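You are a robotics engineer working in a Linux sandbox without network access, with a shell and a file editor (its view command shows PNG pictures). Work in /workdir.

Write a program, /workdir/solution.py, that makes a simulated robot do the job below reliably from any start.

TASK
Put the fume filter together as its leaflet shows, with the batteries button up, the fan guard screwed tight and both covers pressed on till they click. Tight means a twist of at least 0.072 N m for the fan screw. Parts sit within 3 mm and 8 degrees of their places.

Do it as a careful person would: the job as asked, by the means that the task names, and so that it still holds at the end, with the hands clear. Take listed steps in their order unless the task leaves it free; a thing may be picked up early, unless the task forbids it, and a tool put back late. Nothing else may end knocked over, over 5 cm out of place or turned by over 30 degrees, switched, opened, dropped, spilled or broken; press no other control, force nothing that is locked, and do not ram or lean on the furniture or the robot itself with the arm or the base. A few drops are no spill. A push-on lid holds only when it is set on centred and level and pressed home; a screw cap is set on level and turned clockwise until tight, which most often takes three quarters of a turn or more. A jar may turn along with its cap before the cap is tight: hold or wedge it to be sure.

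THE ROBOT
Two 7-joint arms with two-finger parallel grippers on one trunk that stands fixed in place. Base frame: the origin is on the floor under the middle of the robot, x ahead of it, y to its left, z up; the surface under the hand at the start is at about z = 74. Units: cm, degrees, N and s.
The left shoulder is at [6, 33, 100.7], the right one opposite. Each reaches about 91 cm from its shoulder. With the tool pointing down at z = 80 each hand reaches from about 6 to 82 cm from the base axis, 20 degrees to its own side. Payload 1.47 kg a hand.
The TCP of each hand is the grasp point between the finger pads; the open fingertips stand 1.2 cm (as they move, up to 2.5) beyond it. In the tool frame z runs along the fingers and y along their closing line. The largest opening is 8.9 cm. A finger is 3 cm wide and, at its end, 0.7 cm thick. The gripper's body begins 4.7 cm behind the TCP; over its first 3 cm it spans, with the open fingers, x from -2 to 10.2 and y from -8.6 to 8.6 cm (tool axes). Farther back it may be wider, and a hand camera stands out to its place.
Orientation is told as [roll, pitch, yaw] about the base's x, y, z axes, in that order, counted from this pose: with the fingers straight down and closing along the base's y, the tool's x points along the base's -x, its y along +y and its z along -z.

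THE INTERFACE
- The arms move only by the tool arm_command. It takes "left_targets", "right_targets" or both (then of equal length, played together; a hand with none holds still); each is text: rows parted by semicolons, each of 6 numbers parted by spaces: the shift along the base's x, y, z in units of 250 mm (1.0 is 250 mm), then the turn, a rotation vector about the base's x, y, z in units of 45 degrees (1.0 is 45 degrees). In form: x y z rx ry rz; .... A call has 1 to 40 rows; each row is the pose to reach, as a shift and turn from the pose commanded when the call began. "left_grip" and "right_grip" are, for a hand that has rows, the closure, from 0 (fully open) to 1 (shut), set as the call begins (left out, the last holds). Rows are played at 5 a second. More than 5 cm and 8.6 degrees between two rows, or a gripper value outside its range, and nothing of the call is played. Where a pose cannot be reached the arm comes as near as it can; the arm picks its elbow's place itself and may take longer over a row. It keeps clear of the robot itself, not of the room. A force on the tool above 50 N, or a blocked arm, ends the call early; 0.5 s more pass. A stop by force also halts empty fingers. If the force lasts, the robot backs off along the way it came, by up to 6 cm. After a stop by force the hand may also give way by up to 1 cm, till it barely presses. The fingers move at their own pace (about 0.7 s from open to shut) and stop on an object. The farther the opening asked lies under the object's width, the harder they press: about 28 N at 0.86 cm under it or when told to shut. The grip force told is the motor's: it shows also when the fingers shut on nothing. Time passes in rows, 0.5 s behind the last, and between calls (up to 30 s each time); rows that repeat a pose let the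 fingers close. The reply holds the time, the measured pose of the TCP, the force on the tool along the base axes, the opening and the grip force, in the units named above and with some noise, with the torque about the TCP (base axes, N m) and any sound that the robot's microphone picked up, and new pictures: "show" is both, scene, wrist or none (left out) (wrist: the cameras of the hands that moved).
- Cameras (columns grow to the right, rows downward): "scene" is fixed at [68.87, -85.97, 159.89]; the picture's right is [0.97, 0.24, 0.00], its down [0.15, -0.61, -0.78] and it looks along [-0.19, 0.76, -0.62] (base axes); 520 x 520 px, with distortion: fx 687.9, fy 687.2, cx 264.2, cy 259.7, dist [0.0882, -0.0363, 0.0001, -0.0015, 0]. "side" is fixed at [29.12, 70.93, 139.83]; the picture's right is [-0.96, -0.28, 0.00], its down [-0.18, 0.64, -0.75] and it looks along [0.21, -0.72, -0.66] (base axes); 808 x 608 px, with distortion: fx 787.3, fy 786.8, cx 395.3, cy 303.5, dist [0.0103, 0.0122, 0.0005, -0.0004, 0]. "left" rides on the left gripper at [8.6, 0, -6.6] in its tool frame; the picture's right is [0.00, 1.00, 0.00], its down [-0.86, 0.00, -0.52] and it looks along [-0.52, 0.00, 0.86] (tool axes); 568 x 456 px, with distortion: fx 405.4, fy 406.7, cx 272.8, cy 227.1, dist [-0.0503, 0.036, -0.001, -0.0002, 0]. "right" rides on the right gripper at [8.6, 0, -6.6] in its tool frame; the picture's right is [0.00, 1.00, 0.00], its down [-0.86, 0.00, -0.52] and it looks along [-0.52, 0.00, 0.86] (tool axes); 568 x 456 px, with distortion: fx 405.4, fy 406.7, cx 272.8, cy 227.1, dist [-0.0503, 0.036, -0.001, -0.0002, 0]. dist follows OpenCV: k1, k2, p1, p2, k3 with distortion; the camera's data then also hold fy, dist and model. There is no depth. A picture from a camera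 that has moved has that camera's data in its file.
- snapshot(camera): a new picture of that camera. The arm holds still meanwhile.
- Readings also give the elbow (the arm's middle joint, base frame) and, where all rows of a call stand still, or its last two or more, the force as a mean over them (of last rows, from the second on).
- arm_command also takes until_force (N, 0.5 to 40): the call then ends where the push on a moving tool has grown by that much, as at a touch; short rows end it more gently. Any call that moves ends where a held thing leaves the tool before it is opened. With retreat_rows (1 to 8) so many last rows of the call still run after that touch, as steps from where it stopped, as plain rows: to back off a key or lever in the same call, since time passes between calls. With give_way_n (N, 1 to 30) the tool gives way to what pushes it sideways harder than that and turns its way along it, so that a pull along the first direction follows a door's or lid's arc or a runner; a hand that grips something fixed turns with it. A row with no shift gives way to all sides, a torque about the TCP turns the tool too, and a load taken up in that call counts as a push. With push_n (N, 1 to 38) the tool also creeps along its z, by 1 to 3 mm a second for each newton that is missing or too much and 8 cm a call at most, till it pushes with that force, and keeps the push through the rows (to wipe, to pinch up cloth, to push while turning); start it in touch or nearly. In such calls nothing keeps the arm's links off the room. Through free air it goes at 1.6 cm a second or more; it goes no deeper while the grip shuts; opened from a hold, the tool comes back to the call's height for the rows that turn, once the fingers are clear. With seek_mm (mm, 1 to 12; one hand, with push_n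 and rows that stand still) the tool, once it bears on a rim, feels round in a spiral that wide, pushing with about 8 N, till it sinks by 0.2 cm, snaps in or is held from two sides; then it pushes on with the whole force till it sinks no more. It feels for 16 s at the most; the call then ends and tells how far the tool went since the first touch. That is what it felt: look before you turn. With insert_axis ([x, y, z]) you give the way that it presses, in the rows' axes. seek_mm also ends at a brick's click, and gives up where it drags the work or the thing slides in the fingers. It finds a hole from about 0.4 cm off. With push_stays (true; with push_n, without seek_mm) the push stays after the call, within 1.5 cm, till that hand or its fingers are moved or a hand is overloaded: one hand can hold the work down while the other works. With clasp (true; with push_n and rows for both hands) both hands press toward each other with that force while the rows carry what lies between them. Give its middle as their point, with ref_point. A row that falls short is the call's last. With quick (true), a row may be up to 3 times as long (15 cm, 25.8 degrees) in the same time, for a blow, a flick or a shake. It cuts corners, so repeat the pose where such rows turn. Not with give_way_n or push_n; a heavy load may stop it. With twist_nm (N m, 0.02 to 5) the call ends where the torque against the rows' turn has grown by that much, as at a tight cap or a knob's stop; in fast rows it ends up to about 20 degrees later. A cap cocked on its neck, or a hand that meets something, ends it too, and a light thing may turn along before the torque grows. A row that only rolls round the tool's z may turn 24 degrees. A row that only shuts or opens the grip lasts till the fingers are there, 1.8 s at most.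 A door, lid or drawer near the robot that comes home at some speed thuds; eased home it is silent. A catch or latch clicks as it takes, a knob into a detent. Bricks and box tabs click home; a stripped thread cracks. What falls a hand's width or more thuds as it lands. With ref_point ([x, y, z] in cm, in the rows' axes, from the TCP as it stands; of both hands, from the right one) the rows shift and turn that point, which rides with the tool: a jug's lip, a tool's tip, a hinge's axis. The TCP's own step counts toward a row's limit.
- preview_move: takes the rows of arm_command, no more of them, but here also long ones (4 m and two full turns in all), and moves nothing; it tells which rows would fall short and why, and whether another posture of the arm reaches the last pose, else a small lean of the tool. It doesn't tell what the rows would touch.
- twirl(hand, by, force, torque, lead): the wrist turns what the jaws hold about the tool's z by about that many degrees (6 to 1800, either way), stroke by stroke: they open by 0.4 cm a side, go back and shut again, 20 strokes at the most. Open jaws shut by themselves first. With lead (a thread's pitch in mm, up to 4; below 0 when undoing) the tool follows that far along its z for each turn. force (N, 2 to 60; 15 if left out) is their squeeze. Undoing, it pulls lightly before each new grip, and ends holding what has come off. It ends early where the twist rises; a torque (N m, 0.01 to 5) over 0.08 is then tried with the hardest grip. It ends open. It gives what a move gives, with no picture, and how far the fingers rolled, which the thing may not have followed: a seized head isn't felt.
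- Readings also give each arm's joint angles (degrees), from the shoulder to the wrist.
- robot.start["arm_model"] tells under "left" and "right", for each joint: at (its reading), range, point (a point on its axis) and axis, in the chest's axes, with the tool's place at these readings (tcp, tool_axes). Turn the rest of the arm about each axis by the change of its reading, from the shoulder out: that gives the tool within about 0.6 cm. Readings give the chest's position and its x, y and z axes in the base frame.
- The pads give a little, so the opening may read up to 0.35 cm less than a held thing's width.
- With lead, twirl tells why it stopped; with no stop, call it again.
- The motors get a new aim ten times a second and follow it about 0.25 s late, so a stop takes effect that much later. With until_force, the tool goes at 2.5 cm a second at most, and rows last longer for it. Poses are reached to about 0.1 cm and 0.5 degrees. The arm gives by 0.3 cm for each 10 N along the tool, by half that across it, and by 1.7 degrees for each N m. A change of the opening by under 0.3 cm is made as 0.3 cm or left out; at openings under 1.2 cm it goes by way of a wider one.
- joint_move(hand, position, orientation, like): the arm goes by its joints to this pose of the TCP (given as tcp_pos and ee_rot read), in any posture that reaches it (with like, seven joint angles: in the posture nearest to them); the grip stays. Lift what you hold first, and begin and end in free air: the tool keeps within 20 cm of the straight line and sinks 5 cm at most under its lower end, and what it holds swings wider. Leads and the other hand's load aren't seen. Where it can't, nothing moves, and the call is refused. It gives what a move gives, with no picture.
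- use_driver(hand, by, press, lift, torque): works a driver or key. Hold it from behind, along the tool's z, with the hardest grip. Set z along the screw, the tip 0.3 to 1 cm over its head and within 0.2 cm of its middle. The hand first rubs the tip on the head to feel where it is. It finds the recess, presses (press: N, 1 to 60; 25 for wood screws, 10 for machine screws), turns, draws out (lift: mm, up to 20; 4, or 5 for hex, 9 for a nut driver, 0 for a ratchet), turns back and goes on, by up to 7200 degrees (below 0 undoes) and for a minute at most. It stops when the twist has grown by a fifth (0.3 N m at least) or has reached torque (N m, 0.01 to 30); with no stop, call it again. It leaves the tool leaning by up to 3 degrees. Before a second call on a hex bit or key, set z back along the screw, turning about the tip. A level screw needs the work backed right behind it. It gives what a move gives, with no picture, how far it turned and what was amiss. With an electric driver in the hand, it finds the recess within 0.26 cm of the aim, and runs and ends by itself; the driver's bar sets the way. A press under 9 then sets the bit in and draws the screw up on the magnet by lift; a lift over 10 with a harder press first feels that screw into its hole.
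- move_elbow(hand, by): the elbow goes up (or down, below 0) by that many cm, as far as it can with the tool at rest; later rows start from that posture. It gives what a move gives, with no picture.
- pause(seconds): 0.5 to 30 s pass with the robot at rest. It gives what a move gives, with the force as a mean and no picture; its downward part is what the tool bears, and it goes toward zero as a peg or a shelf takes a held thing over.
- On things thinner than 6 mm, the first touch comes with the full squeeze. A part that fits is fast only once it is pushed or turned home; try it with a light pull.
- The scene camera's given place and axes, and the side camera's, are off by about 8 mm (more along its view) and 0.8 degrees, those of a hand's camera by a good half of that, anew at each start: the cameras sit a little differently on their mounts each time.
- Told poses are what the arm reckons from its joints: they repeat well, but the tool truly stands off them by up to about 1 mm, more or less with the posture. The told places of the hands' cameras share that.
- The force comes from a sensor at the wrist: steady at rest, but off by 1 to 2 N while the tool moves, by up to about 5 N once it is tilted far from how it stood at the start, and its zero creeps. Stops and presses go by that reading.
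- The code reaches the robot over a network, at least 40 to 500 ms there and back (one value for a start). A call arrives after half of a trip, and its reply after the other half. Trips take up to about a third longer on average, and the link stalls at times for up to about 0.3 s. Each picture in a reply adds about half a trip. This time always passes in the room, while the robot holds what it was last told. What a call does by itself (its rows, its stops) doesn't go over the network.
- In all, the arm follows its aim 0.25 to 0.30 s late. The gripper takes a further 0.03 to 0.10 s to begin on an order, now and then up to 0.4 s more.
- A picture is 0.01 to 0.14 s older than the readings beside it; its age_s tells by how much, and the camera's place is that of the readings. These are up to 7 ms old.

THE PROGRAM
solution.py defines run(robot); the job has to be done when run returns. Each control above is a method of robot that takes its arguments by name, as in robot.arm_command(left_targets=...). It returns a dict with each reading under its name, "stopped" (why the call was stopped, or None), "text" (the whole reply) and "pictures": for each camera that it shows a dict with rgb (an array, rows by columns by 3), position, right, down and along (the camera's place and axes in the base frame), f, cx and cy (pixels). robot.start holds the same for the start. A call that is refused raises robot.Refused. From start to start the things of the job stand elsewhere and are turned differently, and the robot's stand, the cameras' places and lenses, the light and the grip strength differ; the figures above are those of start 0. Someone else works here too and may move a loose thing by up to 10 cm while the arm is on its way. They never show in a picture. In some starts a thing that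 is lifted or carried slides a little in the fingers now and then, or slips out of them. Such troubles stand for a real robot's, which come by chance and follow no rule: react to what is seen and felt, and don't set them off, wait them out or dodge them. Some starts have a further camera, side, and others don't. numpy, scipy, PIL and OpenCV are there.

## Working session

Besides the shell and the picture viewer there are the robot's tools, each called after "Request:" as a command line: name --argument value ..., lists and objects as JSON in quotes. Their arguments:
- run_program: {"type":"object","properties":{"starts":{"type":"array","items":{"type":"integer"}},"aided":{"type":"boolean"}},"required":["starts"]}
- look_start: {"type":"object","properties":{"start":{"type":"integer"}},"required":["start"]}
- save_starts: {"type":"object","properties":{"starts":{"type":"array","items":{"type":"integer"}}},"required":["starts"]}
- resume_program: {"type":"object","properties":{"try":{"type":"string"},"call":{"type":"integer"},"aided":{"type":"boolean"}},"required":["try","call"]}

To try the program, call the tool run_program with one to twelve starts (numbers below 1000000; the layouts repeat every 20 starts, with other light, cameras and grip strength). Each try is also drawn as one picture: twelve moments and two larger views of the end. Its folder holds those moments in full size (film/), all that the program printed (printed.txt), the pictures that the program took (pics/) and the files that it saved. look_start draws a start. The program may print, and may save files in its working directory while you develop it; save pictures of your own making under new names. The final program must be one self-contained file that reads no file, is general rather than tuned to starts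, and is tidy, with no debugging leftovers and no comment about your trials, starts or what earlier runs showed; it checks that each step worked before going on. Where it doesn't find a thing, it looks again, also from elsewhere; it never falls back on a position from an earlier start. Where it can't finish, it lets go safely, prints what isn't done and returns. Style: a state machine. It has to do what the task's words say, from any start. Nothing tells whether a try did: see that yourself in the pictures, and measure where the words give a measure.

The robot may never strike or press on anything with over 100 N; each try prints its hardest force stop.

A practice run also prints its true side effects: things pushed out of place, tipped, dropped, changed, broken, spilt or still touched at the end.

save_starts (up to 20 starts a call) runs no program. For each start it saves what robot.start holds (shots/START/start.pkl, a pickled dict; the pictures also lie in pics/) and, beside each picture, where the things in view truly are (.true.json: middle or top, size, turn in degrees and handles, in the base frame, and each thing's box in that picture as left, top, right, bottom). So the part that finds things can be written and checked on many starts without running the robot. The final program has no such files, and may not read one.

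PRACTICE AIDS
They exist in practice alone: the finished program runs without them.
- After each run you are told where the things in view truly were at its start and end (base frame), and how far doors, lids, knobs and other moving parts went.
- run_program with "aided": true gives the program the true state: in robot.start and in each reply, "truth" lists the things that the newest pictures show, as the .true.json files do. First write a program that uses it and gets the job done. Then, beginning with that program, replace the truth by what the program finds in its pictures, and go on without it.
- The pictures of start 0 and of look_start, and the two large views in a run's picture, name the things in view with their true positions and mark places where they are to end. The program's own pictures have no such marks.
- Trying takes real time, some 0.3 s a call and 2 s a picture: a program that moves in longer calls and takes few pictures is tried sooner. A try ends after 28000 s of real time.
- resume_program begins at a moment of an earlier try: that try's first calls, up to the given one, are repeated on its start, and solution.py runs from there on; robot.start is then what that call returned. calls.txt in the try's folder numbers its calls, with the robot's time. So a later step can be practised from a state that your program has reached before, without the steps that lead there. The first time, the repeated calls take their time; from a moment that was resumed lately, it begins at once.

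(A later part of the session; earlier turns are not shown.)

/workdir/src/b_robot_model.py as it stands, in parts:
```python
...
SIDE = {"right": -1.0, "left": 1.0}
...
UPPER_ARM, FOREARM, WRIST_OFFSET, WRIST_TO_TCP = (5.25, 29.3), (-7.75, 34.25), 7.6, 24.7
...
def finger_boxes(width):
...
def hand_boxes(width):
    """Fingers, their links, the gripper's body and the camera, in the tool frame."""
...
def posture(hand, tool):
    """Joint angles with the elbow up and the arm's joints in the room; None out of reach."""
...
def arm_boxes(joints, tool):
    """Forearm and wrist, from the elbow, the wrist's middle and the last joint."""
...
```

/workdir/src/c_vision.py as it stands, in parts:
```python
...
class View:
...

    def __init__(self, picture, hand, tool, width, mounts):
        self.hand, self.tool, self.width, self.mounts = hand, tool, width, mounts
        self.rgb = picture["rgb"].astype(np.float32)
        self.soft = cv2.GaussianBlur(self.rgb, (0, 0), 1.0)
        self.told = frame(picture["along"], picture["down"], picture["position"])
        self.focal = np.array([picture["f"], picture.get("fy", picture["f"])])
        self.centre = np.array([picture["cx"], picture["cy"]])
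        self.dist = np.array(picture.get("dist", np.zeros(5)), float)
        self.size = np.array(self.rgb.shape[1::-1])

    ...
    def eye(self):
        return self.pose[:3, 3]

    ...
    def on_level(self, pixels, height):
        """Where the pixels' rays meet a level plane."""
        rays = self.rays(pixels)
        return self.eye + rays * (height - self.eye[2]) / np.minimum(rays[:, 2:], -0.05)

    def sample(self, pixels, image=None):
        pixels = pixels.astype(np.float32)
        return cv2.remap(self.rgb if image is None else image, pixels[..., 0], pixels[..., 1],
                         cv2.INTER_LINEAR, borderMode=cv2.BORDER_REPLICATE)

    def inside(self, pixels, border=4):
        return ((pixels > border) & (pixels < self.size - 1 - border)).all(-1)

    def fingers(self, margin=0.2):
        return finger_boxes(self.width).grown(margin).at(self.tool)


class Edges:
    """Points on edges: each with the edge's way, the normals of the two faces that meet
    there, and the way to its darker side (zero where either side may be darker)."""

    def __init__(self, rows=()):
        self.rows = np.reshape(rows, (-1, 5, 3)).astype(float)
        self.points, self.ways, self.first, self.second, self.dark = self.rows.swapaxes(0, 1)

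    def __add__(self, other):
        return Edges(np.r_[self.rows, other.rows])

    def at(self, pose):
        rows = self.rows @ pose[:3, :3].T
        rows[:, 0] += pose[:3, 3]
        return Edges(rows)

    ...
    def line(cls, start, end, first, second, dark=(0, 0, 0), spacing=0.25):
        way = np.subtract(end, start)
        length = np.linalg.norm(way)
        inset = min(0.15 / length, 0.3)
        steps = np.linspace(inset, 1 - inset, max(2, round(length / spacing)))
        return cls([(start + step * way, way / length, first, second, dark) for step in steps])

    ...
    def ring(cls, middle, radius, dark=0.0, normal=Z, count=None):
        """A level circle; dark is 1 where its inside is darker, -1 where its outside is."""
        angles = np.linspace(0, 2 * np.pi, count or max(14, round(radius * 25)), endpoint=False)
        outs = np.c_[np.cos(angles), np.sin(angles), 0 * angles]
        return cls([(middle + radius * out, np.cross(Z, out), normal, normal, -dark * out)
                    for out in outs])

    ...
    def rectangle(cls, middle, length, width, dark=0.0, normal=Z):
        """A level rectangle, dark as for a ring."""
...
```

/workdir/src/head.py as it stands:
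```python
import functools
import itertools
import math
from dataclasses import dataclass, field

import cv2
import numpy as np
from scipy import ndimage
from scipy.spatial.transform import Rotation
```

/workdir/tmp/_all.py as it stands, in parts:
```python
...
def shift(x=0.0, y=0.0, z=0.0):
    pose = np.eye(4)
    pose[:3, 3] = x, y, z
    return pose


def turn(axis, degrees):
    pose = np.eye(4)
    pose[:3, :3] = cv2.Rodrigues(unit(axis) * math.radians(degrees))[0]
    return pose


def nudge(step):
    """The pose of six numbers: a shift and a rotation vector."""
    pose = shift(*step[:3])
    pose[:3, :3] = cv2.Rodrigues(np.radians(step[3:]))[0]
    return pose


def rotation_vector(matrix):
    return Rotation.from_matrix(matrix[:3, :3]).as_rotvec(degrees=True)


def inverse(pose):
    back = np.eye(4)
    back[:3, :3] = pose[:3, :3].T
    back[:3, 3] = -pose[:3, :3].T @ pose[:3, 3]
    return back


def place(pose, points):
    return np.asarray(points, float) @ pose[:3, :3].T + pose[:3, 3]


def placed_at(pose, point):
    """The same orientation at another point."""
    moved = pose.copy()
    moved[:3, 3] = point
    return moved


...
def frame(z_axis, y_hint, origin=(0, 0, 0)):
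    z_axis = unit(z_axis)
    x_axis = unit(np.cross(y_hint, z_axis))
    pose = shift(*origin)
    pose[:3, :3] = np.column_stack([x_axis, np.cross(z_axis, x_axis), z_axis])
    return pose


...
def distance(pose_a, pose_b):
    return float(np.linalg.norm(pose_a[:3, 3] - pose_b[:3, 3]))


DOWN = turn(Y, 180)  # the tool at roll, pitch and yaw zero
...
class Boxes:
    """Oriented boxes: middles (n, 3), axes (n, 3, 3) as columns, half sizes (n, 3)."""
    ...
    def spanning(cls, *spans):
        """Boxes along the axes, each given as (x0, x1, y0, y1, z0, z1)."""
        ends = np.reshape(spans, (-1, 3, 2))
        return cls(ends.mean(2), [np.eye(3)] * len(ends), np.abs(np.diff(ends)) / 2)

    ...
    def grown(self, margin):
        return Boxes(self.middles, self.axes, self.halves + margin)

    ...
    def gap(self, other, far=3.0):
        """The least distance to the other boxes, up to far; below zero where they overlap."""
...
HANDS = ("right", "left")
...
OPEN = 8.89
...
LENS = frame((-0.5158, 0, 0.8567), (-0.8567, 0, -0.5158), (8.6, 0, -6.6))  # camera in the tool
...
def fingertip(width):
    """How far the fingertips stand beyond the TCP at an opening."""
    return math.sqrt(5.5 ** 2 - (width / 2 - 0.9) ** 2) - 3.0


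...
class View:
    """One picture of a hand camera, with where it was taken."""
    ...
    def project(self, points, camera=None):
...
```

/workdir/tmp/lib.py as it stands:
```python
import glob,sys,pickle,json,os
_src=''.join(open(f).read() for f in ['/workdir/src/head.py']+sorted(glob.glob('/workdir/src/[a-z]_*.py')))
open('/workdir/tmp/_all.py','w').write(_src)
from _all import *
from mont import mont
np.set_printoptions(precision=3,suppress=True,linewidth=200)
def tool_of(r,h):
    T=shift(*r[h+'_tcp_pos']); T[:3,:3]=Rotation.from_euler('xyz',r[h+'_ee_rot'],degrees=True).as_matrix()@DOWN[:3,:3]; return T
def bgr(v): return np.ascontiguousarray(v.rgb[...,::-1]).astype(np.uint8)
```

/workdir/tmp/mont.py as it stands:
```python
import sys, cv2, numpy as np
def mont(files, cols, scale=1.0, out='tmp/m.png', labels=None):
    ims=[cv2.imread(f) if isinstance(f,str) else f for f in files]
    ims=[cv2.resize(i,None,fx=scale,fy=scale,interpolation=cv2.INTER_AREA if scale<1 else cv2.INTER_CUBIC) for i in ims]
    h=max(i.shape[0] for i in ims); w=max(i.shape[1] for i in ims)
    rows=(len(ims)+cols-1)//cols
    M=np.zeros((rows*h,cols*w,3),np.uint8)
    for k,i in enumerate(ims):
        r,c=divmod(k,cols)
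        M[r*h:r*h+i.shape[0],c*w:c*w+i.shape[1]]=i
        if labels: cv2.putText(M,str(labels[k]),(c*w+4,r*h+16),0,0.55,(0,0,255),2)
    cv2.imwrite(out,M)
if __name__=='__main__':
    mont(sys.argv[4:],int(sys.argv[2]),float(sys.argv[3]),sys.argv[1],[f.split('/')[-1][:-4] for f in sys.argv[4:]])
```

Request:
run_program --starts '[11]'

```text
start 11: the program ran to its end; ended at 115 s after 69 calls; force stops 0; side effects: none; picture: runs/007_start11/film.png
truly, at the start (base frame, cm): green battery middle [48.6, 16.1, 77.5], turned -5.0 degrees; green battery middle [51.5, 20.3, 77.5], turned 160.0 degrees; yellow dust filter middle [60.5, 34.0, 77.5], turned -90.0 degrees; carbon cartridge middle [69.2, 34.9, 77.5], turned 156.0 degrees; carbon cartridge middle [56.1, 13.9, 77.5], turned 121.0 degrees; filter fan middle [69.3, -12.1, 75.6], turned 91.0 degrees; fan guard middle [73.9, -24.4, 75.3], turned 164.0 degrees; fan screw middle [53.4, 25.6, 75.2], turned 126.0 degrees; fan screw middle [68.3, -7.2, 75.2], turned 3.0 degrees; green battery cover middle [51.4, 33.3, 76.1], turned 45.0 degrees; blue cartridge cover middle [56.9, 5.4, 76.1], turned 85.0 degrees; stubby screwdriver middle [57.0, -18.6, 79.7], turned 95.0 degrees; fume filter parts board middle [61.0, 7.5, 75.9], turned -90.0 degrees; fume filter housing middle [66.5, 7.5, 76.9], turned -90.0 degrees
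truly, at the end (base frame, cm): green battery middle [48.6, 16.1, 77.5], turned -5.0 degrees; green battery middle [51.5, 20.3, 77.5], turned 160.0 degrees; yellow dust filter middle [60.5, 34.0, 77.5], turned -90.0 degrees; carbon cartridge middle [69.2, 34.9, 77.5], turned 156.0 degrees; carbon cartridge middle [56.1, 13.9, 77.5], turned 121.0 degrees; filter fan middle [69.3, -12.1, 75.6], turned 91.0 degrees; fan guard middle [73.9, -24.4, 75.3], turned 164.0 degrees; fan screw middle [53.4, 25.6, 75.2], turned 126.0 degrees; fan screw middle [68.3, -7.2, 75.2], turned 3.0 degrees; green battery cover middle [51.4, 33.3, 76.1], turned 45.0 degrees; blue cartridge cover middle [56.9, 5.4, 76.1], turned 85.0 degrees; fume filter parts board middle [61.0, 7.5, 75.9], turned -90.0 degrees; stubby screwdriver middle [57.0, -18.6, 79.7], turned 95.0 degrees; fume filter housing middle [66.5, 7.5, 76.9], turned -90.0 degrees; folded teal t-shirt middle [62.6, 59.1, 76.9], turned -89.0 degrees; fume filter leaflet middle [89.4, 9.0, 87.3], turned -91.0 degrees
```

```bash
cd /workdir; grep -v '^left\|^chest' runs/007_start11/out.txt
```

```text
jm t4.1 [52.05, -4.98, 90.0] [-0.1, 0.1, 0.0] F[0.3, -0.1, 0.3] 
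still t5.2 [52.04, -5.01, 90.04] [0.0, 0.0, 0.0] F[-0.3, 0.0, 0.3] cam->tcp [52.041 -4.981 90.044] [ 0.06 -0.09  0.01] 
pause t7.2 [52.04, -5.01, 90.03] [0.0, 0.0, 0.0] F[-0.2, 0.1, 0.1] 
down5 t8.6 [52.0, -5.01, 84.96] [0.0, 0.0, 0.0] F[0.3, -0.1, -0.1] cam->tcp [51.985 -4.966 85.007] [ 0.04 -0.05 -0.  ] 
pause t10.6 [51.99, -5.0, 84.97] [0.0, 0.0, 0.0] F[0.4, 0.1, 0.0] 
still t11.7 [51.99, -5.0, 84.97] [0.0, 0.0, 0.0] F[0.3, 0.0, -0.1] cam->tcp [51.978 -4.963 85.01 ] [ 0.05 -0.07  0.01] 
jm t15.9 [52.0, -5.02, 90.03] [-0.1, 0.0, -90.1] F[0.0, 0.2, -0.1] 
still t17.0 [51.98, -5.0, 90.03] [-0.1, 0.0, -90.0] F[0.2, 0.3, 0.0] cam->tcp [52.026 -4.935 90.047] [-1.400e-01 -5.000e-02 -8.999e+01] 
pause t19.1 [51.98, -5.0, 90.03] [-0.1, 0.0, -90.0] F[0.0, 0.3, 0.0] 
down5 t20.4 [52.05, -4.99, 85.01] [-0.1, 0.0, -90.0] F[0.2, 0.3, -0.2] cam->tcp [52.086 -4.926 85.028] [-1.400e-01 -5.000e-02 -8.998e+01] 
pause t22.4 [52.03, -5.01, 85.0] [-0.1, 0.0, -90.0] F[0.1, 0.0, 0.2] 
still t23.4 [52.03, -5.01, 85.0] [-0.1, 0.0, -90.0] F[0.0, 0.1, 0.1] cam->tcp [52.058 -4.945 85.027] [-1.200e-01 -5.000e-02 -8.999e+01] 
+x.3mm t24.9 [52.03, -5.01, 85.0] [-0.1, 0.0, -90.0] F[0.0, 0.3, 0.0] 
+x.3mm t26.2 [52.03, -5.01, 85.0] [-0.1, 0.0, -90.0] F[0.1, 0.3, 0.1] 
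+x.3mm t27.4 [52.03, -5.01, 85.0] [-0.1, 0.0, -90.0] F[0.0, 0.2, 0.2] 
+x.3mm t28.7 [52.1, -4.96, 84.97] [-0.1, 0.0, -90.0] F[0.1, 0.3, -0.1] 
+x.3mm t30.0 [52.1, -4.96, 84.98] [-0.1, 0.0, -90.0] F[0.2, 0.4, 0.0] 
+x.3mm t31.3 [52.14, -5.06, 84.98] [-0.1, 0.0, -90.0] F[0.0, 0.3, -0.4] 
-x.3mm t32.6 [52.14, -5.05, 84.98] [-0.1, 0.0, -90.0] F[0.0, 0.4, -0.3] 
-x.3mm t33.8 [52.14, -5.05, 84.98] [-0.1, 0.0, -90.0] F[0.0, 0.5, -0.3] 
-x.3mm t35.1 [52.1, -4.97, 84.98] [-0.1, 0.0, -90.0] F[0.0, 0.3, -0.3] 
-x.3mm t36.4 [52.02, -5.02, 84.99] [-0.1, 0.0, -90.0] F[0.3, 0.3, 0.1] 
+y.3mm t37.7 [52.02, -5.02, 84.98] [-0.1, 0.0, -90.0] F[0.3, 0.0, -0.1] 
+y.3mm t39.0 [52.1, -4.96, 84.99] [-0.1, 0.0, -90.0] F[0.0, 0.3, 0.0] 
+y.3mm t40.2 [52.05, -4.88, 84.98] [-0.1, 0.0, -90.0] F[0.1, 0.1, -0.1] 
+y.3mm t41.5 [52.06, -4.89, 84.98] [-0.1, 0.0, -90.0] F[0.0, 0.1, -0.3] 
-z3mm t42.8 [52.03, -4.87, 84.7] [-0.1, 0.0, -90.0] F[0.1, 0.2, 0.0] 
-z3mm t44.1 [52.06, -4.87, 84.39] [-0.1, 0.0, -90.0] F[-0.1, -0.2, -0.1] 
-z3mm t45.3 [52.07, -4.87, 84.08] [-0.1, 0.0, -90.0] F[0.1, 0.2, 0.0] 
-z3mm t46.6 [52.07, -4.86, 83.77] [-0.1, 0.0, -90.0] F[-0.1, 0.0, -0.1] 
jm t50.9 [51.97, -4.99, 90.01] [-0.1, -0.1, 179.9] F[0.2, 0.2, 0.0] 
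still t52.0 [51.97, -4.99, 90.01] [0.0, -0.1, 180.0] F[0.2, 0.4, -0.2] cam->tcp [52.029 -4.953 90.062] [-1.0000e-01 -2.8000e-01 -1.7997e+02] 
pause t54.0 [51.97, -4.99, 90.01] [0.0, -0.1, 180.0] F[0.2, 0.4, -0.3] 
down5 t55.4 [52.03, -5.01, 84.96] [0.0, -0.2, -180.0] F[0.0, 0.1, 0.1] cam->tcp [52.093 -4.96  85.02 ] [-5.0000e-02 -3.3000e-01 -1.7996e+02] 
pause t57.4 [52.04, -5.01, 85.01] [0.0, -0.1, -180.0] F[-0.1, 0.0, 0.1] 
still t58.5 [52.04, -5.01, 85.01] [0.0, -0.1, -180.0] F[-0.1, 0.0, 0.0] cam->tcp [52.108 -4.935 85.061] [-8.0000e-02 -2.7000e-01 -1.7997e+02] 
before t67.9 [46.96, -0.95, 78.6] [-0.1, -0.1, -89.9] F[0.3, 0.3, 0.0] 
touch0 t71.4 [46.98, -0.94, 77.41] [-0.1, -0.1, -89.9] F[0.0, -0.2, 0.5] stopped in row 13 (right hand): the force on the tool changed by as much as was asked; the commanded pose now lies on the row's line, as far along as the tool got
1.76
after t72.8 [46.99, -0.92, 77.41] [-0.1, -0.1, -89.9] F[0.3, 0.0, 0.2] 
up1 t74.0 [46.97, -0.99, 78.38] [-0.1, -0.1, -89.9] F[0.0, 0.1, -0.2] 
before t81.4 [46.96, -0.98, 78.55] [0.1, 44.9, -89.9] F[0.5, -0.1, -0.3] 
touch45 t84.0 [47.02, -0.99, 77.73] [0.1, 44.9, -89.9] F[0.0, 0.0, 0.4] stopped in row 9 (right hand): the force on the tool changed by as much as was asked; the commanded pose now lies on the row's line, as far along as the tool got
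1.76
after t85.3 [47.02, -0.99, 77.73] [0.1, 44.9, -89.9] F[0.2, 0.2, 0.0] 
up1 t86.6 [46.96, -0.99, 78.73] [0.1, 44.9, -89.9] F[0.2, 0.2, -0.6] 
before t94.6 [46.99, -1.03, 78.59] [0.0, -44.9, -90.0] F[-0.2, -0.1, -0.1] 
touch-45 t97.4 [46.97, -1.03, 77.73] [0.0, -44.9, -90.0] F[-0.1, 0.0, 0.5] stopped in row 10 (right hand): the force on the tool changed by as much as was asked; the commanded pose now lies on the row's line, as far along as the tool got
1.76
after t98.8 [46.97, -1.03, 77.73] [0.0, -44.9, -90.0] F[-0.1, 0.1, 0.0] 
up1 t100.0 [46.96, -1.03, 78.71] [0.0, -44.9, -90.0] F[-0.3, 0.1, -0.2] 
before t107.3 [46.93, -0.98, 78.57] [0.1, 20.0, -90.0] F[0.2, 0.0, -0.1] 
touch20 t110.2 [47.0, -0.97, 77.77] [0.0, 20.0, -90.0] F[0.2, 0.1, 0.3] stopped in row 10 (right hand): the force on the tool changed by as much as was asked; the commanded pose now lies on the row's line, as far along as the tool got
1.76
after t111.5 [46.99, -0.96, 77.77] [0.1, 20.0, -90.0] F[0.0, 0.1, 0.1] 
up1 t112.8 [46.95, -1.03, 78.8] [0.1, 20.0, -90.0] F[0.3, 0.3, -0.1] 
time: 110.2
right_tcp_pos: [47.0, -0.97, 77.77]
right_ee_rot: [0.0, 20.0, -90.0]
right_force: [0.2, 0.1, 0.3]
right_wrist_torque: [-0.06, 0.02, 0.03]
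right_grip_width: 1.76
right_finger_force: 0.0
right_joint angles: [29.2, 22.5, 6.0, 125.7, 35.8, 24.5, -87.2]
right_elbow: [19.69, -24.71, 125.8]
right joints allow a turn about the tool's z of: [280.0, -160.0]
stopped in row 10 (right hand): the force on the tool changed by as much as was asked; the commanded pose now lies on the row's line, as far along as the tool got
```

```bash
cd /workdir/tmp; cat > fing.py <<'E'
from lib import *
L=[r for r in pickle.load(open('../runs/006_start8/log.pkl','rb')) if r['tag']=='H']
mounts={'right':nudge([.33,-.10,.81,.5,-.1,-.5]),'left':nudge([.05,.32,.57,-.1,.2,-.05])}
V=[View(r['pictures'][h],h,tool_of(r,h),r[h+'_grip_width'],mounts) for r in L for h in r['pictures']]
ims=[]
for h in HANDS:
    vs=[v for v in V if v.hand==h]; v=vs[0]
    im=np.mean([u.rgb for u in vs],0)[...,::-1]
    im=(255*(im/255)**.6).astype(np.uint8); S=3
    im=cv2.resize(im,None,fx=S,fy=S,interpolation=cv2.INTER_CUBIC)
    cam=LENS@mounts[h]; w=OPEN/2; t=fingertip(OPEN)
    for s in(-1,1):
        for pts,col in (([(1.5,w,t-3.8),(1.5,w,t),(-1.5,w,t),(-1.5,w,t-3.8)],(0,0,255)),([(1.6,w+.7,t-1.2),(1.6,w+.7,t),(1.6,w,t)],(0,255,0)),([(1.6,w+1.3,t-3.8),(1.6,w+1.3,t-1.2),(1.6,w+.7,t-1.2)],(255,0,0))):
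            q=(v.project(np.array(pts)*(1,s,1),cam)+.5)*S-.5
            cv2.polylines(im,[(q*16).astype(np.int32)],False,col,1,16,4)
    im=im[280*S:]
    ims+= [im[:,:150*S],im[:,-185*S:-35*S]]
mont(ims,4,1,'m.png')
E
python3 fing.py
```

```text
(no output)
```

View /workdir/tmp/m.png

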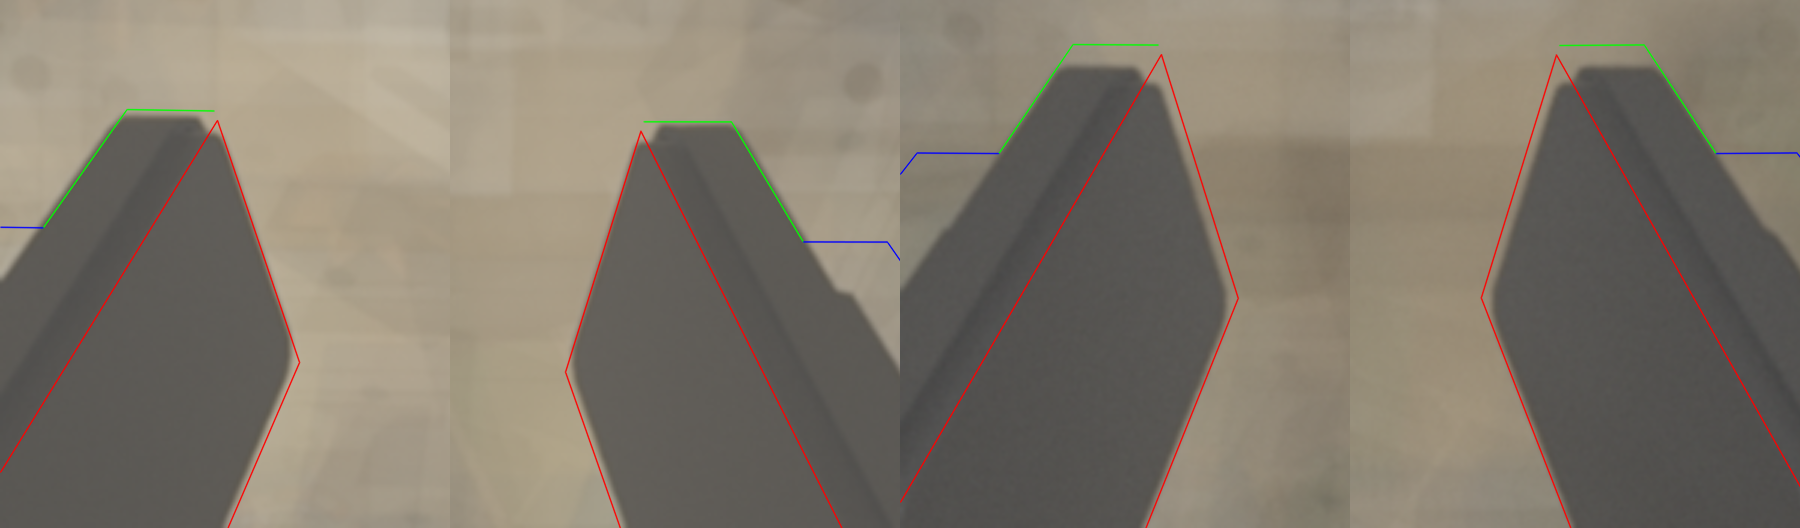

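```bash
cd /workdir; cat >> src/b_robot_model.py <<'E'
def forward(hand, angles):
    """The tool's pose and the arm's joints, as posture gives them, at these joint angles."""
    mirror = np.diag([1.0, -SIDE[hand], 1.0, 1.0])
    elbow = (shift(6, -33, 100.7) @ turn(Z, angles[0]) @ turn(Y, angles[1]) @ turn(Z, angles[2])
             @ shift(UPPER_ARM[0], 0, UPPER_ARM[1]) @ turn(Y, angles[3]))
    wrist = elbow @ shift(FOREARM[0], 0, FOREARM[1]) @ turn(Z, angles[4]) @ turn(Y, angles[5])
    flange = wrist @ shift(x=-WRIST_OFFSET)
    tool = flange @ turn(Z, angles[6] + 180) @ shift(z=WRIST_TO_TCP)
    return mirror @ tool @ mirror, place(mirror, [p[:3, 3] for p in (elbow, wrist, flange)])


def clearance(hand, tool, width, obstacles):
    """How far hand and arm stay off the obstacles at a pose; -inf where it is out of reach."""
    reached = posture(hand, tool)
    if reached is None:
        return -math.inf
    return (hand_boxes(round(width, 1)).at(tool) + arm_boxes(reached[1], tool)).gap(obstacles)


E
cat > src/d_things.py <<'E'
# --------------------------------------------------------------------------- the things
# The housing's frame lies in the middle of its deck, with x toward the fan.

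DECK = 78.5            # where the search for the housing begins
BOARD_TOP, TABLE_TOP, COLLAR = -3.6, -4.5, 0.4
FAN_X, SCREW_Y, WELL_X, WELL_Y = 5.5, 2.7, -7.4, 1.2
SLOTS = ((-4.4, 1.08), (-2.5, 1.68), (-0.3, 1.68))
SLOT_LENGTH = 4.68


def housing_edges():
    edges = Edges.rectangle(np.zeros(3), 18.4, 8.0) + Edges.ring(FAN_X * X, 1.99, 1)
    for side in (-1, 1):
        edges += Edges.ring(np.array([FAN_X, side * SCREW_Y, 0]), 0.245, 1)
        edges += Edges.ring(np.array([WELL_X, side * WELL_Y, COLLAR]), 0.935, 1)
    for x, width in SLOTS:
        edges += Edges.rectangle(np.array([x, 0, COLLAR]), width, SLOT_LENGTH, 1)
    return edges


def finger_edges(width):
    """The outline of both fingers as the hand's camera sees it, in the tool frame."""
    tip, edges = fingertip(width), Edges()
    for side in (-1, 1):
        for start, end, dark in FINGER_OUTLINE:
            start, end = ((np.add(p, (0, width / 2, tip)) * (1, side, 1)) for p in (start, end))
            edges += Edges.line(start, end, X, -Z, np.multiply(dark, (1, side, 1)), 0.1)
    return edges


FINGER_OUTLINE = (((-1.1, 0, -0.05), (1.1, 0, -0.05), -Z), ((-1.48, 0, -0.4), (-1.48, 0, -3.0), X),
                  ((1.6, 0.7, -0.4), (1.6, 0.7, -1.7), -Y), ((1.45, 0.2, -0.15), (1.45, 0.7, -0.15), -Z))
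HOUSING_EDGES = housing_edges()
HOUSING_BOXES = Boxes.spanning((-9.2, 9.2, -4, 4, BOARD_TOP, 0), (-5.2, 1.0, -2.6, 2.6, 0, COLLAR),
                               (-8.7, -6.1, -2.45, 2.45, 0, COLLAR),
                               (2.65, 8.35, -2, 2, 0, COLLAR), (4, 7, -3.75, 3.75, 0, COLLAR))
BENCH_BOXES = Boxes.spanning((-80, 80, -60, 60, -12, TABLE_TOP), (-33, 33, -22, 11, -6, BOARD_TOP))


def plan_view(view, pose, half_size, scale):
    """A view laid flat on the xy plane of a pose, and where that shows something."""
    xs, ys = (np.arange(-half, half + 1e-6, 1 / scale) for half in half_size)
    points = place(pose, np.stack([*np.meshgrid(xs, ys), np.zeros((len(ys), len(xs)))], -1))
    pixels = view.project(points)
    return view.sample(pixels, view.soft), view.inside(pixels) & (view.sample(pixels, view.free) > 0)


def spot_housing(view):
    """The housing's rough pose in a view and how well it matches, from 0 to 1."""
    scale, half = 5, 34
    middle = view.on_level(view.centre, DECK)[0]
    picture, shown = plan_view(view, shift(*middle), (half, half), scale)
    shade = np.log(picture[..., 2] + 10)
    shade = np.where(shown, shade, np.median(shade[shown])).astype(np.float32)
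    x, y = np.meshgrid(np.arange(-50, 51) / scale, np.arange(-24, 25) / scale)
    pattern = np.where((np.abs(x) < 9.2) & (np.abs(y) < 4), 1.0, 0.5)
    pattern[(np.hypot(x - FAN_X, y) < 2) | (np.hypot(x - WELL_X, np.abs(y) - WELL_Y) < 0.94)] = 0.2
    for slot_x, width in SLOTS:
        pattern[(np.abs(x - slot_x) < width / 2) & (np.abs(y) < SLOT_LENGTH / 2)] = 0.0
    pattern = cv2.GaussianBlur(pattern.astype(np.float32), (0, 0), 0.8)
    grain = np.random.default_rng(0).normal(0, 0.03, shade.shape).astype(np.float32)
    best = (None, 0.0)
    for yaw in range(0, 360, 5):
        spin = cv2.getRotationMatrix2D((half * scale, half * scale), yaw, 1)
        turned = cv2.warpAffine(shade, spin, shade.shape, borderMode=cv2.BORDER_REPLICATE) + grain
        _, match, _, (column, row) = cv2.minMaxLoc(
            cv2.matchTemplate(turned, pattern, cv2.TM_CCOEFF_NORMED))
        if match > best[1]:
            offset = shift((column + 50) / scale - half, (row + 24) / scale - half)
            best = (shift(*middle) @ turn(Z, yaw) @ offset, match)
    return best


E
python3 - <<'E'
s=open('/workdir/src/c_vision.py').read()
s=s.replace('''    def fingers(self, margin=0.2):
        return finger_boxes(self.width).grown(margin).at(self.tool)
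''','''    def fingers(self, margin=0.2):
        return finger_boxes(self.width).grown(margin).at(self.tool)

    def outline(self, boxes):
        """A mask of the pixels that the boxes cover."""
        mask = np.zeros(self.rgb.shape[:2], np.uint8)
        for corners in self.project(boxes.corners()):
            cv2.fillConvexPoly(mask, cv2.convexHull(np.round(corners).astype(np.int32)), 1)
        return mask

    @property
    def free(self):
        """A mask of the pixels that the hand's own fingers leave free."""
        return 1 - self.outline(self.fingers())
''')
s=s.replace('''    def __init__(self, picture, hand, tool, width, mounts):
        self.hand, self.tool, self.width, self.mounts = hand, tool, width, mounts
''','''    def __init__(self, picture, hand, width, mounts):
        self.hand, self.width, self.mounts = hand, width, mounts
''').replace('''        self.focal =''','''        self.tool = self.told @ inverse(LENS)
        self.focal =''')
open('/workdir/src/c_vision.py','w').write(s)
E
cat > src/g_arm.py <<'E'
# --------------------------------------------------------------------------- moving

class Trouble(Exception):
    """A step did not work out."""


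class Arm:
    """One arm: keeps track of the commanded pose and moves by absolute poses."""

    def __init__(self, robot, hand, mounts):
        self.robot, self.hand, self.mounts = robot, hand, mounts
        self.reading = robot.start
        self.aim = self.tool

    def read(self, name):
        return self.reading[f"{self.hand}_{name}"]

    @property
    def tool(self):
        pose = shift(*self.read("tcp_pos"))
        pose[:3, :3] = Rotation.from_euler("xyz", self.read("ee_rot"), degrees=True).as_matrix()
        return pose @ DOWN

    @property
    def width(self):
        return self.read("grip_width")

    def call(self, control, **arguments):
        self.reading = getattr(self.robot, control)(**arguments)
        return self.reading

    def play(self, poses, opening=None, **options):
        """Plays poses as rows. Returns why the call was stopped, or None."""
        rows = [np.r_[(pose[:3, 3] - self.aim[:3, 3]) / 25,
                      rotation_vector(pose @ inverse(self.aim)) / 45] for pose in poses]
        options[f"{self.hand}_targets"] = ";".join(" ".join(f"{v:.6f}" for v in row) for row in rows)
        if opening is not None:
            options[f"{self.hand}_grip"] = float(np.clip(1 - opening / OPEN, 0, 1))
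        stopped = self.call("arm_command", **options)["stopped"]
        strayed = stopped or distance(self.tool, poses[-1]) > 1.5 or "push_n" in options
        self.aim = self.tool if strayed else poses[-1]
        return stopped

    def glide(self, target, step=3.0, rest=0, **options):
        """Goes straight to a pose, step cm a row, and stays there for rest rows."""
        spin = rotation_vector(target @ inverse(self.aim))
        way = target[:3, 3] - self.aim[:3, 3]
        count = math.ceil(max(np.linalg.norm(way) / step, np.linalg.norm(spin) / 7, 1e-6))
        count = min(count, 40 - rest)
        poses = [placed_at(nudge(np.r_[0, 0, 0, spin * share]) @ self.aim, self.aim[:3, 3] + way * share)
                 for share in np.arange(1, count + 1) / count]
        return self.play(poses + [target] * rest, **options)

    def set_opening(self, opening):
        self.play([self.aim], opening)

    def swing(self, target):
        """Goes by the joints to a pose in free air, in the posture that was planned."""
        angles = Rotation.from_matrix((target @ inverse(DOWN))[:3, :3]).as_euler("xyz", degrees=True)
        stopped = self.call("joint_move", hand=self.hand, position=target[:3, 3].tolist(),
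                            orientation=angles.tolist(),
                            like=posture(self.hand, target)[0].tolist())["stopped"]
        self.aim = self.tool if stopped else target
        return stopped

    def look(self):
        picture = self.robot.snapshot(camera=self.hand)["pictures"][self.hand]
        return View(picture, self.hand, self.width, self.mounts)


def facing(hand, yaw, pitch=0.0):
    """The tool pointing down, turned inward by yaw; at a pitch of 31 its camera looks down."""
    return turn(Z, SIDE[hand] * yaw) @ turn(Y, pitch) @ DOWN


def aimed_at(attitude, point, away):
    """The tool's pose, in this attitude, whose camera sees a point from so far away."""
    camera = placed_at(attitude, (0, 0, 0)) @ LENS
    return placed_at(attitude, point - away * camera[:3, 2] - camera[:3, 3])


E
cat > tmp/build.py <<'E'
import glob,sys
src=''.join(open(f).read() for f in ['/workdir/src/head.py']+sorted(glob.glob('/workdir/src/[a-z]_*.py')))
for f in sys.argv[1:]: src+=open(f).read()
open('/workdir/solution.py','w').write(src.rstrip()+'\n')
compile(src,'solution.py','exec'); print(len(src.splitlines()),'lines')
E
cat > tmp/collect.py <<'E'
import pickle
def run(robot):
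    mounts = {h: np.eye(4) for h in HANDS}
    arms = {h: Arm(robot, h, mounts) for h in HANDS}
    log = []
    T = [t for t in robot.start['truth']]
    def shot(arm, tag):
        r = robot.snapshot(camera=arm.hand); p = r['pictures'][arm.hand]
        for t in r['truth']:
            if not any(t['name'] == u['name'] and t['centre'] == u['centre'] for u in T): T.append(t)
        log.append(dict(tag=tag, hand=arm.hand, width=arm.width, pic=p, tool=arm.tool))
    def go(arm, pose):
        if posture(arm.hand, pose) is None: return False
        high = placed_at(pose, (*pose[:2, 3], max(pose[2, 3], 90)))
        if posture(arm.hand, high) is None: return False
        if np.linalg.norm(rotation_vector(pose @ inverse(arm.aim))) < 1 and pose[2, 3] > 90 and arm.aim[2, 3] > 90:
            arm.glide(pose, 4.5, rest=1); return True
        if arm.aim[2, 3] < 89.9: arm.glide(placed_at(arm.aim, (*arm.aim[:2, 3], 90)))
        arm.swing(high)
        if high[2, 3] > pose[2, 3]: arm.glide(pose, rest=1)
        return True
    H = np.array([t for t in T if t['name'] == 'fume filter housing'][0]['centre']) + (0, 0, 1.6)
    park = lambda h: go(arms[h], placed_at(facing(h, 60), (28, SIDE[h] * 50, 105)))
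    park('left')
    for h in HANDS:
        arm = arms[h]; s = SIDE[h]
        if h == 'right':
            go(arm, aimed_at(facing(h, 90, 31), np.array([55, -6, 78.5]), 32)); shot(arm, 'first')
        for dy in (-6, 7, 20, 33):
            if go(arm, aimed_at(facing(h, 90, 31), H + (-3, s * dy, -3.6), 33)): shot(arm, 'survey')
            else: print('no survey', h, dy)
        for yaw, pitch, d in ((0, 0, 20), (90, 0, 18), (90, 31, 19), (180, 15, 20), (270, 0, 18)):
            if go(arm, aimed_at(facing(h, yaw, pitch), H, d)): shot(arm, 'cal')
            else: print('no cal', h, yaw, pitch)
        if CLOSE:
            for t in list(T):
                c = np.array(t['centre'])
                if t['size'][0] > 10 or (c[1] > H[1]) != (s > 0): continue
                top = np.array([c[0], c[1], t['foot_top_z'][1]])
                for yaw, pitch in ((0, 0), (90, 15)):
                    if go(arm, aimed_at(facing(h, yaw, pitch), top, 17)): shot(arm, 'close ' + t['name'])
        park(h)
    pickle.dump((T, log), open('data.pkl', 'wb'))
E
echo "CLOSE = True" > tmp/opt.py; python3 tmp/build.py tmp/opt.py tmp/collect.py; cd tmp; python3 - <<'E'
from lib import *
import time
for h in HANDS:
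    T=aimed_at(facing(h,90,31),np.array([55,-6,78.5]),32); t=time.time(); q,J=posture(h,T); print(time.time()-t,q,np.abs(forward(h,q)[0]-T).max(),np.abs(forward(h,q)[1]-J).max())
    t=time.time(); print(clearance(h,T,5,HOUSING_BOXES.at(shift(55,0,93))),time.time()-t)
E
```

```text
651 lines
0.0005617141723632812 [ 14.281   6.288   0.    108.863  34.66   61.361 -91.795] 1.574402830328836e-10 1.57442059389723e-10
3.0 0.0014634132385253906
0.0004138946533203125 [ 27.043  14.024   0.    100.15   33.766  55.623 -79.907] 8.983835897424797e-11 8.983924715266767e-11
3.0 0.0007562637329101562
```

Request:
run_program --starts '[5,14,18]' --aided true

```text
start 5: the program crashed; ended at 166 s after 133 calls; force stops 0; side effects: none; picture: runs/008_start5/film.png
truly, at the start (base frame, cm): green battery middle [36.1, 10.5, 74.9], turned -90.0 degrees; green battery middle [42.7, 28.6, 77.5], turned 99.0 degrees; yellow dust filter middle [55.5, 29.0, 77.5], turned -90.0 degrees; carbon cartridge middle [52.6, 20.6, 77.5], turned 71.0 degrees; carbon cartridge middle [69.3, 17.6, 77.5], turned 94.0 degrees; filter fan middle [67.6, -14.6, 75.6], turned -168.0 degrees; fan guard middle [64.6, -29.6, 75.3], turned -114.0 degrees; fan screw middle [54.8, 6.5, 75.2], turned -121.0 degrees; fan screw middle [46.6, 6.3, 75.2], turned -126.0 degrees; green battery cover middle [66.9, 27.7, 76.1], turned -94.0 degrees; blue cartridge cover middle [40.8, 20.3, 76.1], turned -174.0 degrees; stubby screwdriver middle [52.0, -23.6, 79.7], turned 95.0 degrees; fume filter parts board middle [56.0, 2.5, 75.9], turned -90.0 degrees; folded teal t-shirt middle [57.6, 54.1, 76.9], turned -89.0 degrees; fume filter housing middle [61.5, 2.5, 76.9], turned -90.0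 degrees; folded teal t-shirt middle [59.3, 54.6, 74.9], turned -91.0 degrees
truly, at the end (base frame, cm): green battery middle [36.1, 10.5, 74.9], turned -90.0 degrees; green battery middle [42.7, 28.6, 77.5], turned 99.0 degrees; yellow dust filter middle [55.5, 29.0, 77.5], turned -90.0 degrees; carbon cartridge middle [52.6, 20.6, 77.5], turned 71.0 degrees; carbon cartridge middle [69.3, 17.6, 77.5], turned 94.0 degrees; filter fan middle [67.6, -14.6, 75.6], turned -168.0 degrees; fan guard middle [64.6, -29.6, 75.3], turned -114.0 degrees; fan screw middle [54.8, 6.5, 75.2], turned -121.0 degrees; fan screw middle [46.6, 6.3, 75.2], turned -126.0 degrees; green battery cover middle [66.9, 27.7, 76.1], turned -94.0 degrees; blue cartridge cover middle [40.8, 20.3, 76.1], turned -174.0 degrees; fume filter parts board middle [56.0, 2.5, 75.9], turned -90.0 degrees; fume filter housing middle [61.5, 2.5, 76.9], turned -90.0 degrees; folded teal t-shirt middle [57.6, 54.1, 76.9], turned -89.0 degrees; stubby screwdriver middle [52.0, -23.6, 79.7], turned 95.0 degrees
Traceback (most recent call last):
  File "solution.py", line 646, in run
    if t['size'][0] > 10 or (c[1] > H[1]) != (s > 0): continue
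       ~^^^^^^^^
KeyError: 'size'

start 14: the program crashed; ended at 173 s after 127 calls; force stops 0; side effects: none; picture: runs/008_start14/film.png
truly, at the start (base frame, cm): green battery middle [74.7, 3.9, 76.4], turned -135.0 degrees; green battery middle [70.2, -3.4, 77.5], turned 26.0 degrees; yellow dust filter middle [55.5, 34.0, 77.5], turned -90.0 degrees; carbon cartridge middle [48.9, 19.0, 77.5], turned -180.0 degrees; carbon cartridge middle [54.2, 1.4, 77.5], turned 29.0 degrees; filter fan middle [42.7, -2.8, 75.6], turned -51.0 degrees; fan guard middle [68.2, -21.4, 75.3], turned 23.0 degrees; fan screw middle [48.9, -12.3, 75.2], turned -116.0 degrees; fan screw middle [60.8, -3.9, 75.2], turned 7.0 degrees; green battery cover middle [73.5, 32.9, 75.9], turned -75.0 degrees; blue cartridge cover middle [40.1, 29.0, 76.1], turned 103.0 degrees; stubby screwdriver middle [52.0, -18.6, 79.7], turned 95.0 degrees; fume filter parts board middle [56.0, 7.5, 75.9], turned -90.0 degrees; fume filter housing middle [61.5, 7.5, 76.9], turned -90.0 degrees
truly, at the end (base frame, cm): green battery middle [74.7, 3.9, 76.4], turned -135.0 degrees; green battery middle [70.2, -3.4, 77.5], turned 26.0 degrees; yellow dust filter middle [55.5, 34.0, 77.5], turned -90.0 degrees; carbon cartridge middle [48.9, 19.0, 77.5], turned -180.0 degrees; carbon cartridge middle [54.2, 1.4, 77.5], turned 29.0 degrees; filter fan middle [42.7, -2.8, 75.6], turned -51.0 degrees; fan guard middle [68.2, -21.4, 75.3], turned 23.0 degrees; fan screw middle [48.9, -12.3, 75.2], turned -116.0 degrees; fan screw middle [60.8, -3.9, 75.2], turned 7.0 degrees; green battery cover middle [73.5, 32.9, 75.9], turned -75.0 degrees; blue cartridge cover middle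 [40.1, 29.0, 76.1], turned 103.0 degrees; fume filter parts board middle [56.0, 7.5, 75.9], turned -90.0 degrees; fume filter housing middle [61.5, 7.5, 76.9], turned -90.0 degrees; folded teal t-shirt middle [57.6, 59.1, 76.9], turned -89.0 degrees; folded teal t-shirt middle [59.3, 59.6, 74.9], turned -91.0 degrees
Traceback (most recent call last):
  File "solution.py", line 646, in run
    if t['size'][0] > 10 or (c[1] > H[1]) != (s > 0): continue
       ~^^^^^^^^
KeyError: 'size'

start 18: the program crashed; ended at 174 s after 133 calls; force stops 0; side effects: none; picture: runs/008_start18/film.png
truly, at the start (base frame, cm): green battery middle [66.9, 29.1, 77.5], turned 73.0 degrees; green battery middle [54.9, 10.8, 77.5], turned -140.0 degrees; yellow dust filter middle [55.5, 29.0, 77.5], turned -90.0 degrees; carbon cartridge middle [76.0, 28.0, 74.8], turned 160.0 degrees; carbon cartridge middle [44.2, -3.0, 77.5], turned -11.0 degrees; filter fan middle [50.0, -7.7, 75.6], turned 13.0 degrees; fan guard middle [70.2, -27.7, 75.3], turned 117.0 degrees; fan screw middle [45.2, 8.7, 75.2], turned 111.0 degrees; fan screw middle [45.0, -17.7, 75.2], turned 101.0 degrees; green battery cover middle [51.3, 6.1, 76.1], turned -83.0 degrees; blue cartridge cover middle [48.0, 19.2, 76.1], turned -95.0 degrees; stubby screwdriver middle [52.0, -23.6, 79.7], turned 95.0 degrees; folded teal t-shirt middle [57.6, 54.1, 76.9], turned -89.0 degrees; folded teal t-shirt middle [59.3, 54.6, 74.9], turned -91.0 degrees; fume filter parts board middle [56.0, 2.5, 75.9], turned -90.0 degrees; fume filter housing middle [61.5, 2.5, 76.9], turned -90.0 degrees
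truly, at the end (base frame, cm): green battery middle [66.9, 29.1, 77.5], turned 73.0 degrees; green battery middle [54.9, 10.8, 77.5], turned -140.0 degrees; yellow dust filter middle [55.5, 29.0, 77.5], turned -90.0 degrees; carbon cartridge middle [76.0, 28.0, 74.8], turned 160.0 degrees; carbon cartridge middle [44.2, -3.0, 77.5], turned -11.0 degrees; filter fan middle [50.0, -7.7, 75.6], turned 13.0 degrees; fan guard middle [70.2, -27.7, 75.3], turned 117.0 degrees; fan screw middle [45.2, 8.7, 75.2], turned 111.0 degrees; fan screw middle [45.0, -17.7, 75.2], turned 101.0 degrees; green battery cover middle [51.3, 6.1, 76.1], turned -83.0 degrees; blue cartridge cover middle [48.0, 19.2, 76.1], turned -95.0 degrees; fume filter parts board middle [56.0, 2.5, 75.9], turned -90.0 degrees; fume filter housing middle [61.5, 2.5, 76.9], turned -90.0 degrees; folded teal t-shirt middle [57.6, 54.1, 76.9], turned -89.0 degrees; folded teal t-shirt middle [59.3, 54.6, 74.9], turned -91.0 degrees; fume filter leaflet middle [86.2, 2.4, 87.3], turned -89.0 degrees
Traceback (most recent call last):
  File "solution.py", line 646, in run
    if t['size'][0] > 10 or (c[1] > H[1]) != (s > 0): continue
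       ~^^^^^^^^
KeyError: 'size'
```

```bash
cd /workdir; grep -ho '"name": "[^"]*"' shots/*/pics/*.true.json | sort | uniq -c; cat >> tmp/lib.py <<'E'
def load_views(run,mounts=None,width=OPEN):
    mounts=mounts if mounts is not None else {h:np.eye(4) for h in HANDS}
    out=[]
    for f in sorted(glob.glob(f'/workdir/runs/{run}/pics/*.png'),key=lambda f:(int(os.path.basename(f).split('_')[0]),f)):
        n,h=os.path.basename(f)[:-4].split('_')
        if h not in HANDS or int(n)==0: continue
        p=json.load(open(f[:-4]+'.json')); p['rgb']=cv2.imread(f)[...,::-1]
        v=View(p,h,width,mounts); v.name=f'{n}{h[0]}'; out.append(v)
    return out
SHORT={'blue cartridge cover':'blue cover','carbon cartridge':'carbon','fan guard':'guard','fan screw':'screw','filter fan':'fan','fume filter housing':'H','fume filter parts board':'B','green battery':'battery','green battery cover':'green cover','stubby screwdriver':'driver','yellow dust filter':'yellow','fume filter leaflet':'L'}
def truth(start):
    T={}
    for f in glob.glob(f'/workdir/shots/{start%20}/pics/*.true.json'):
        for t in json.load(open(f))['things']:
            if t['name'] in SHORT: T[(t['name'],tuple(t['centre']))]=dict(t,kind=SHORT[t['name']])
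    return list(T.values())
E
cd tmp; python3 - <<'E'
from lib import *
V=load_views('008_start14'); print([v.name for v in V])
sv=[v for v in V if v.eye[2]>104]
mont([bgr(v) for v in sv],5,0.68,'m.png',[v.name for v in sv])
E
```

```text
     80 "name": "blue cartridge cover"
    160 "name": "carbon cartridge"
     80 "name": "fan guard"
    160 "name": "fan screw"
     80 "name": "filter fan"
     56 "name": "folded teal t-shirt"
     80 "name": "fume filter housing"
     20 "name": "fume filter leaflet"
     80 "name": "fume filter parts board"
     80 "name": "green battery cover"
    160 "name": "green battery"
     80 "name": "stubby screwdriver"
     80 "name": "yellow dust filter"
['003r', '006r', '008r', '011r', '013r', '017r', '022r', '027r', '032r', '037r', '042r', '047r', '052r', '057r', '062r', '067r', '071r', '077r', '082r', '087r', '092r', '095r', '098r', '101l', '104l', '106l', '108l', '112l', '116l', '121l', '126l', '130l', '135l', '140l', '144l', '149l', '154l']
```

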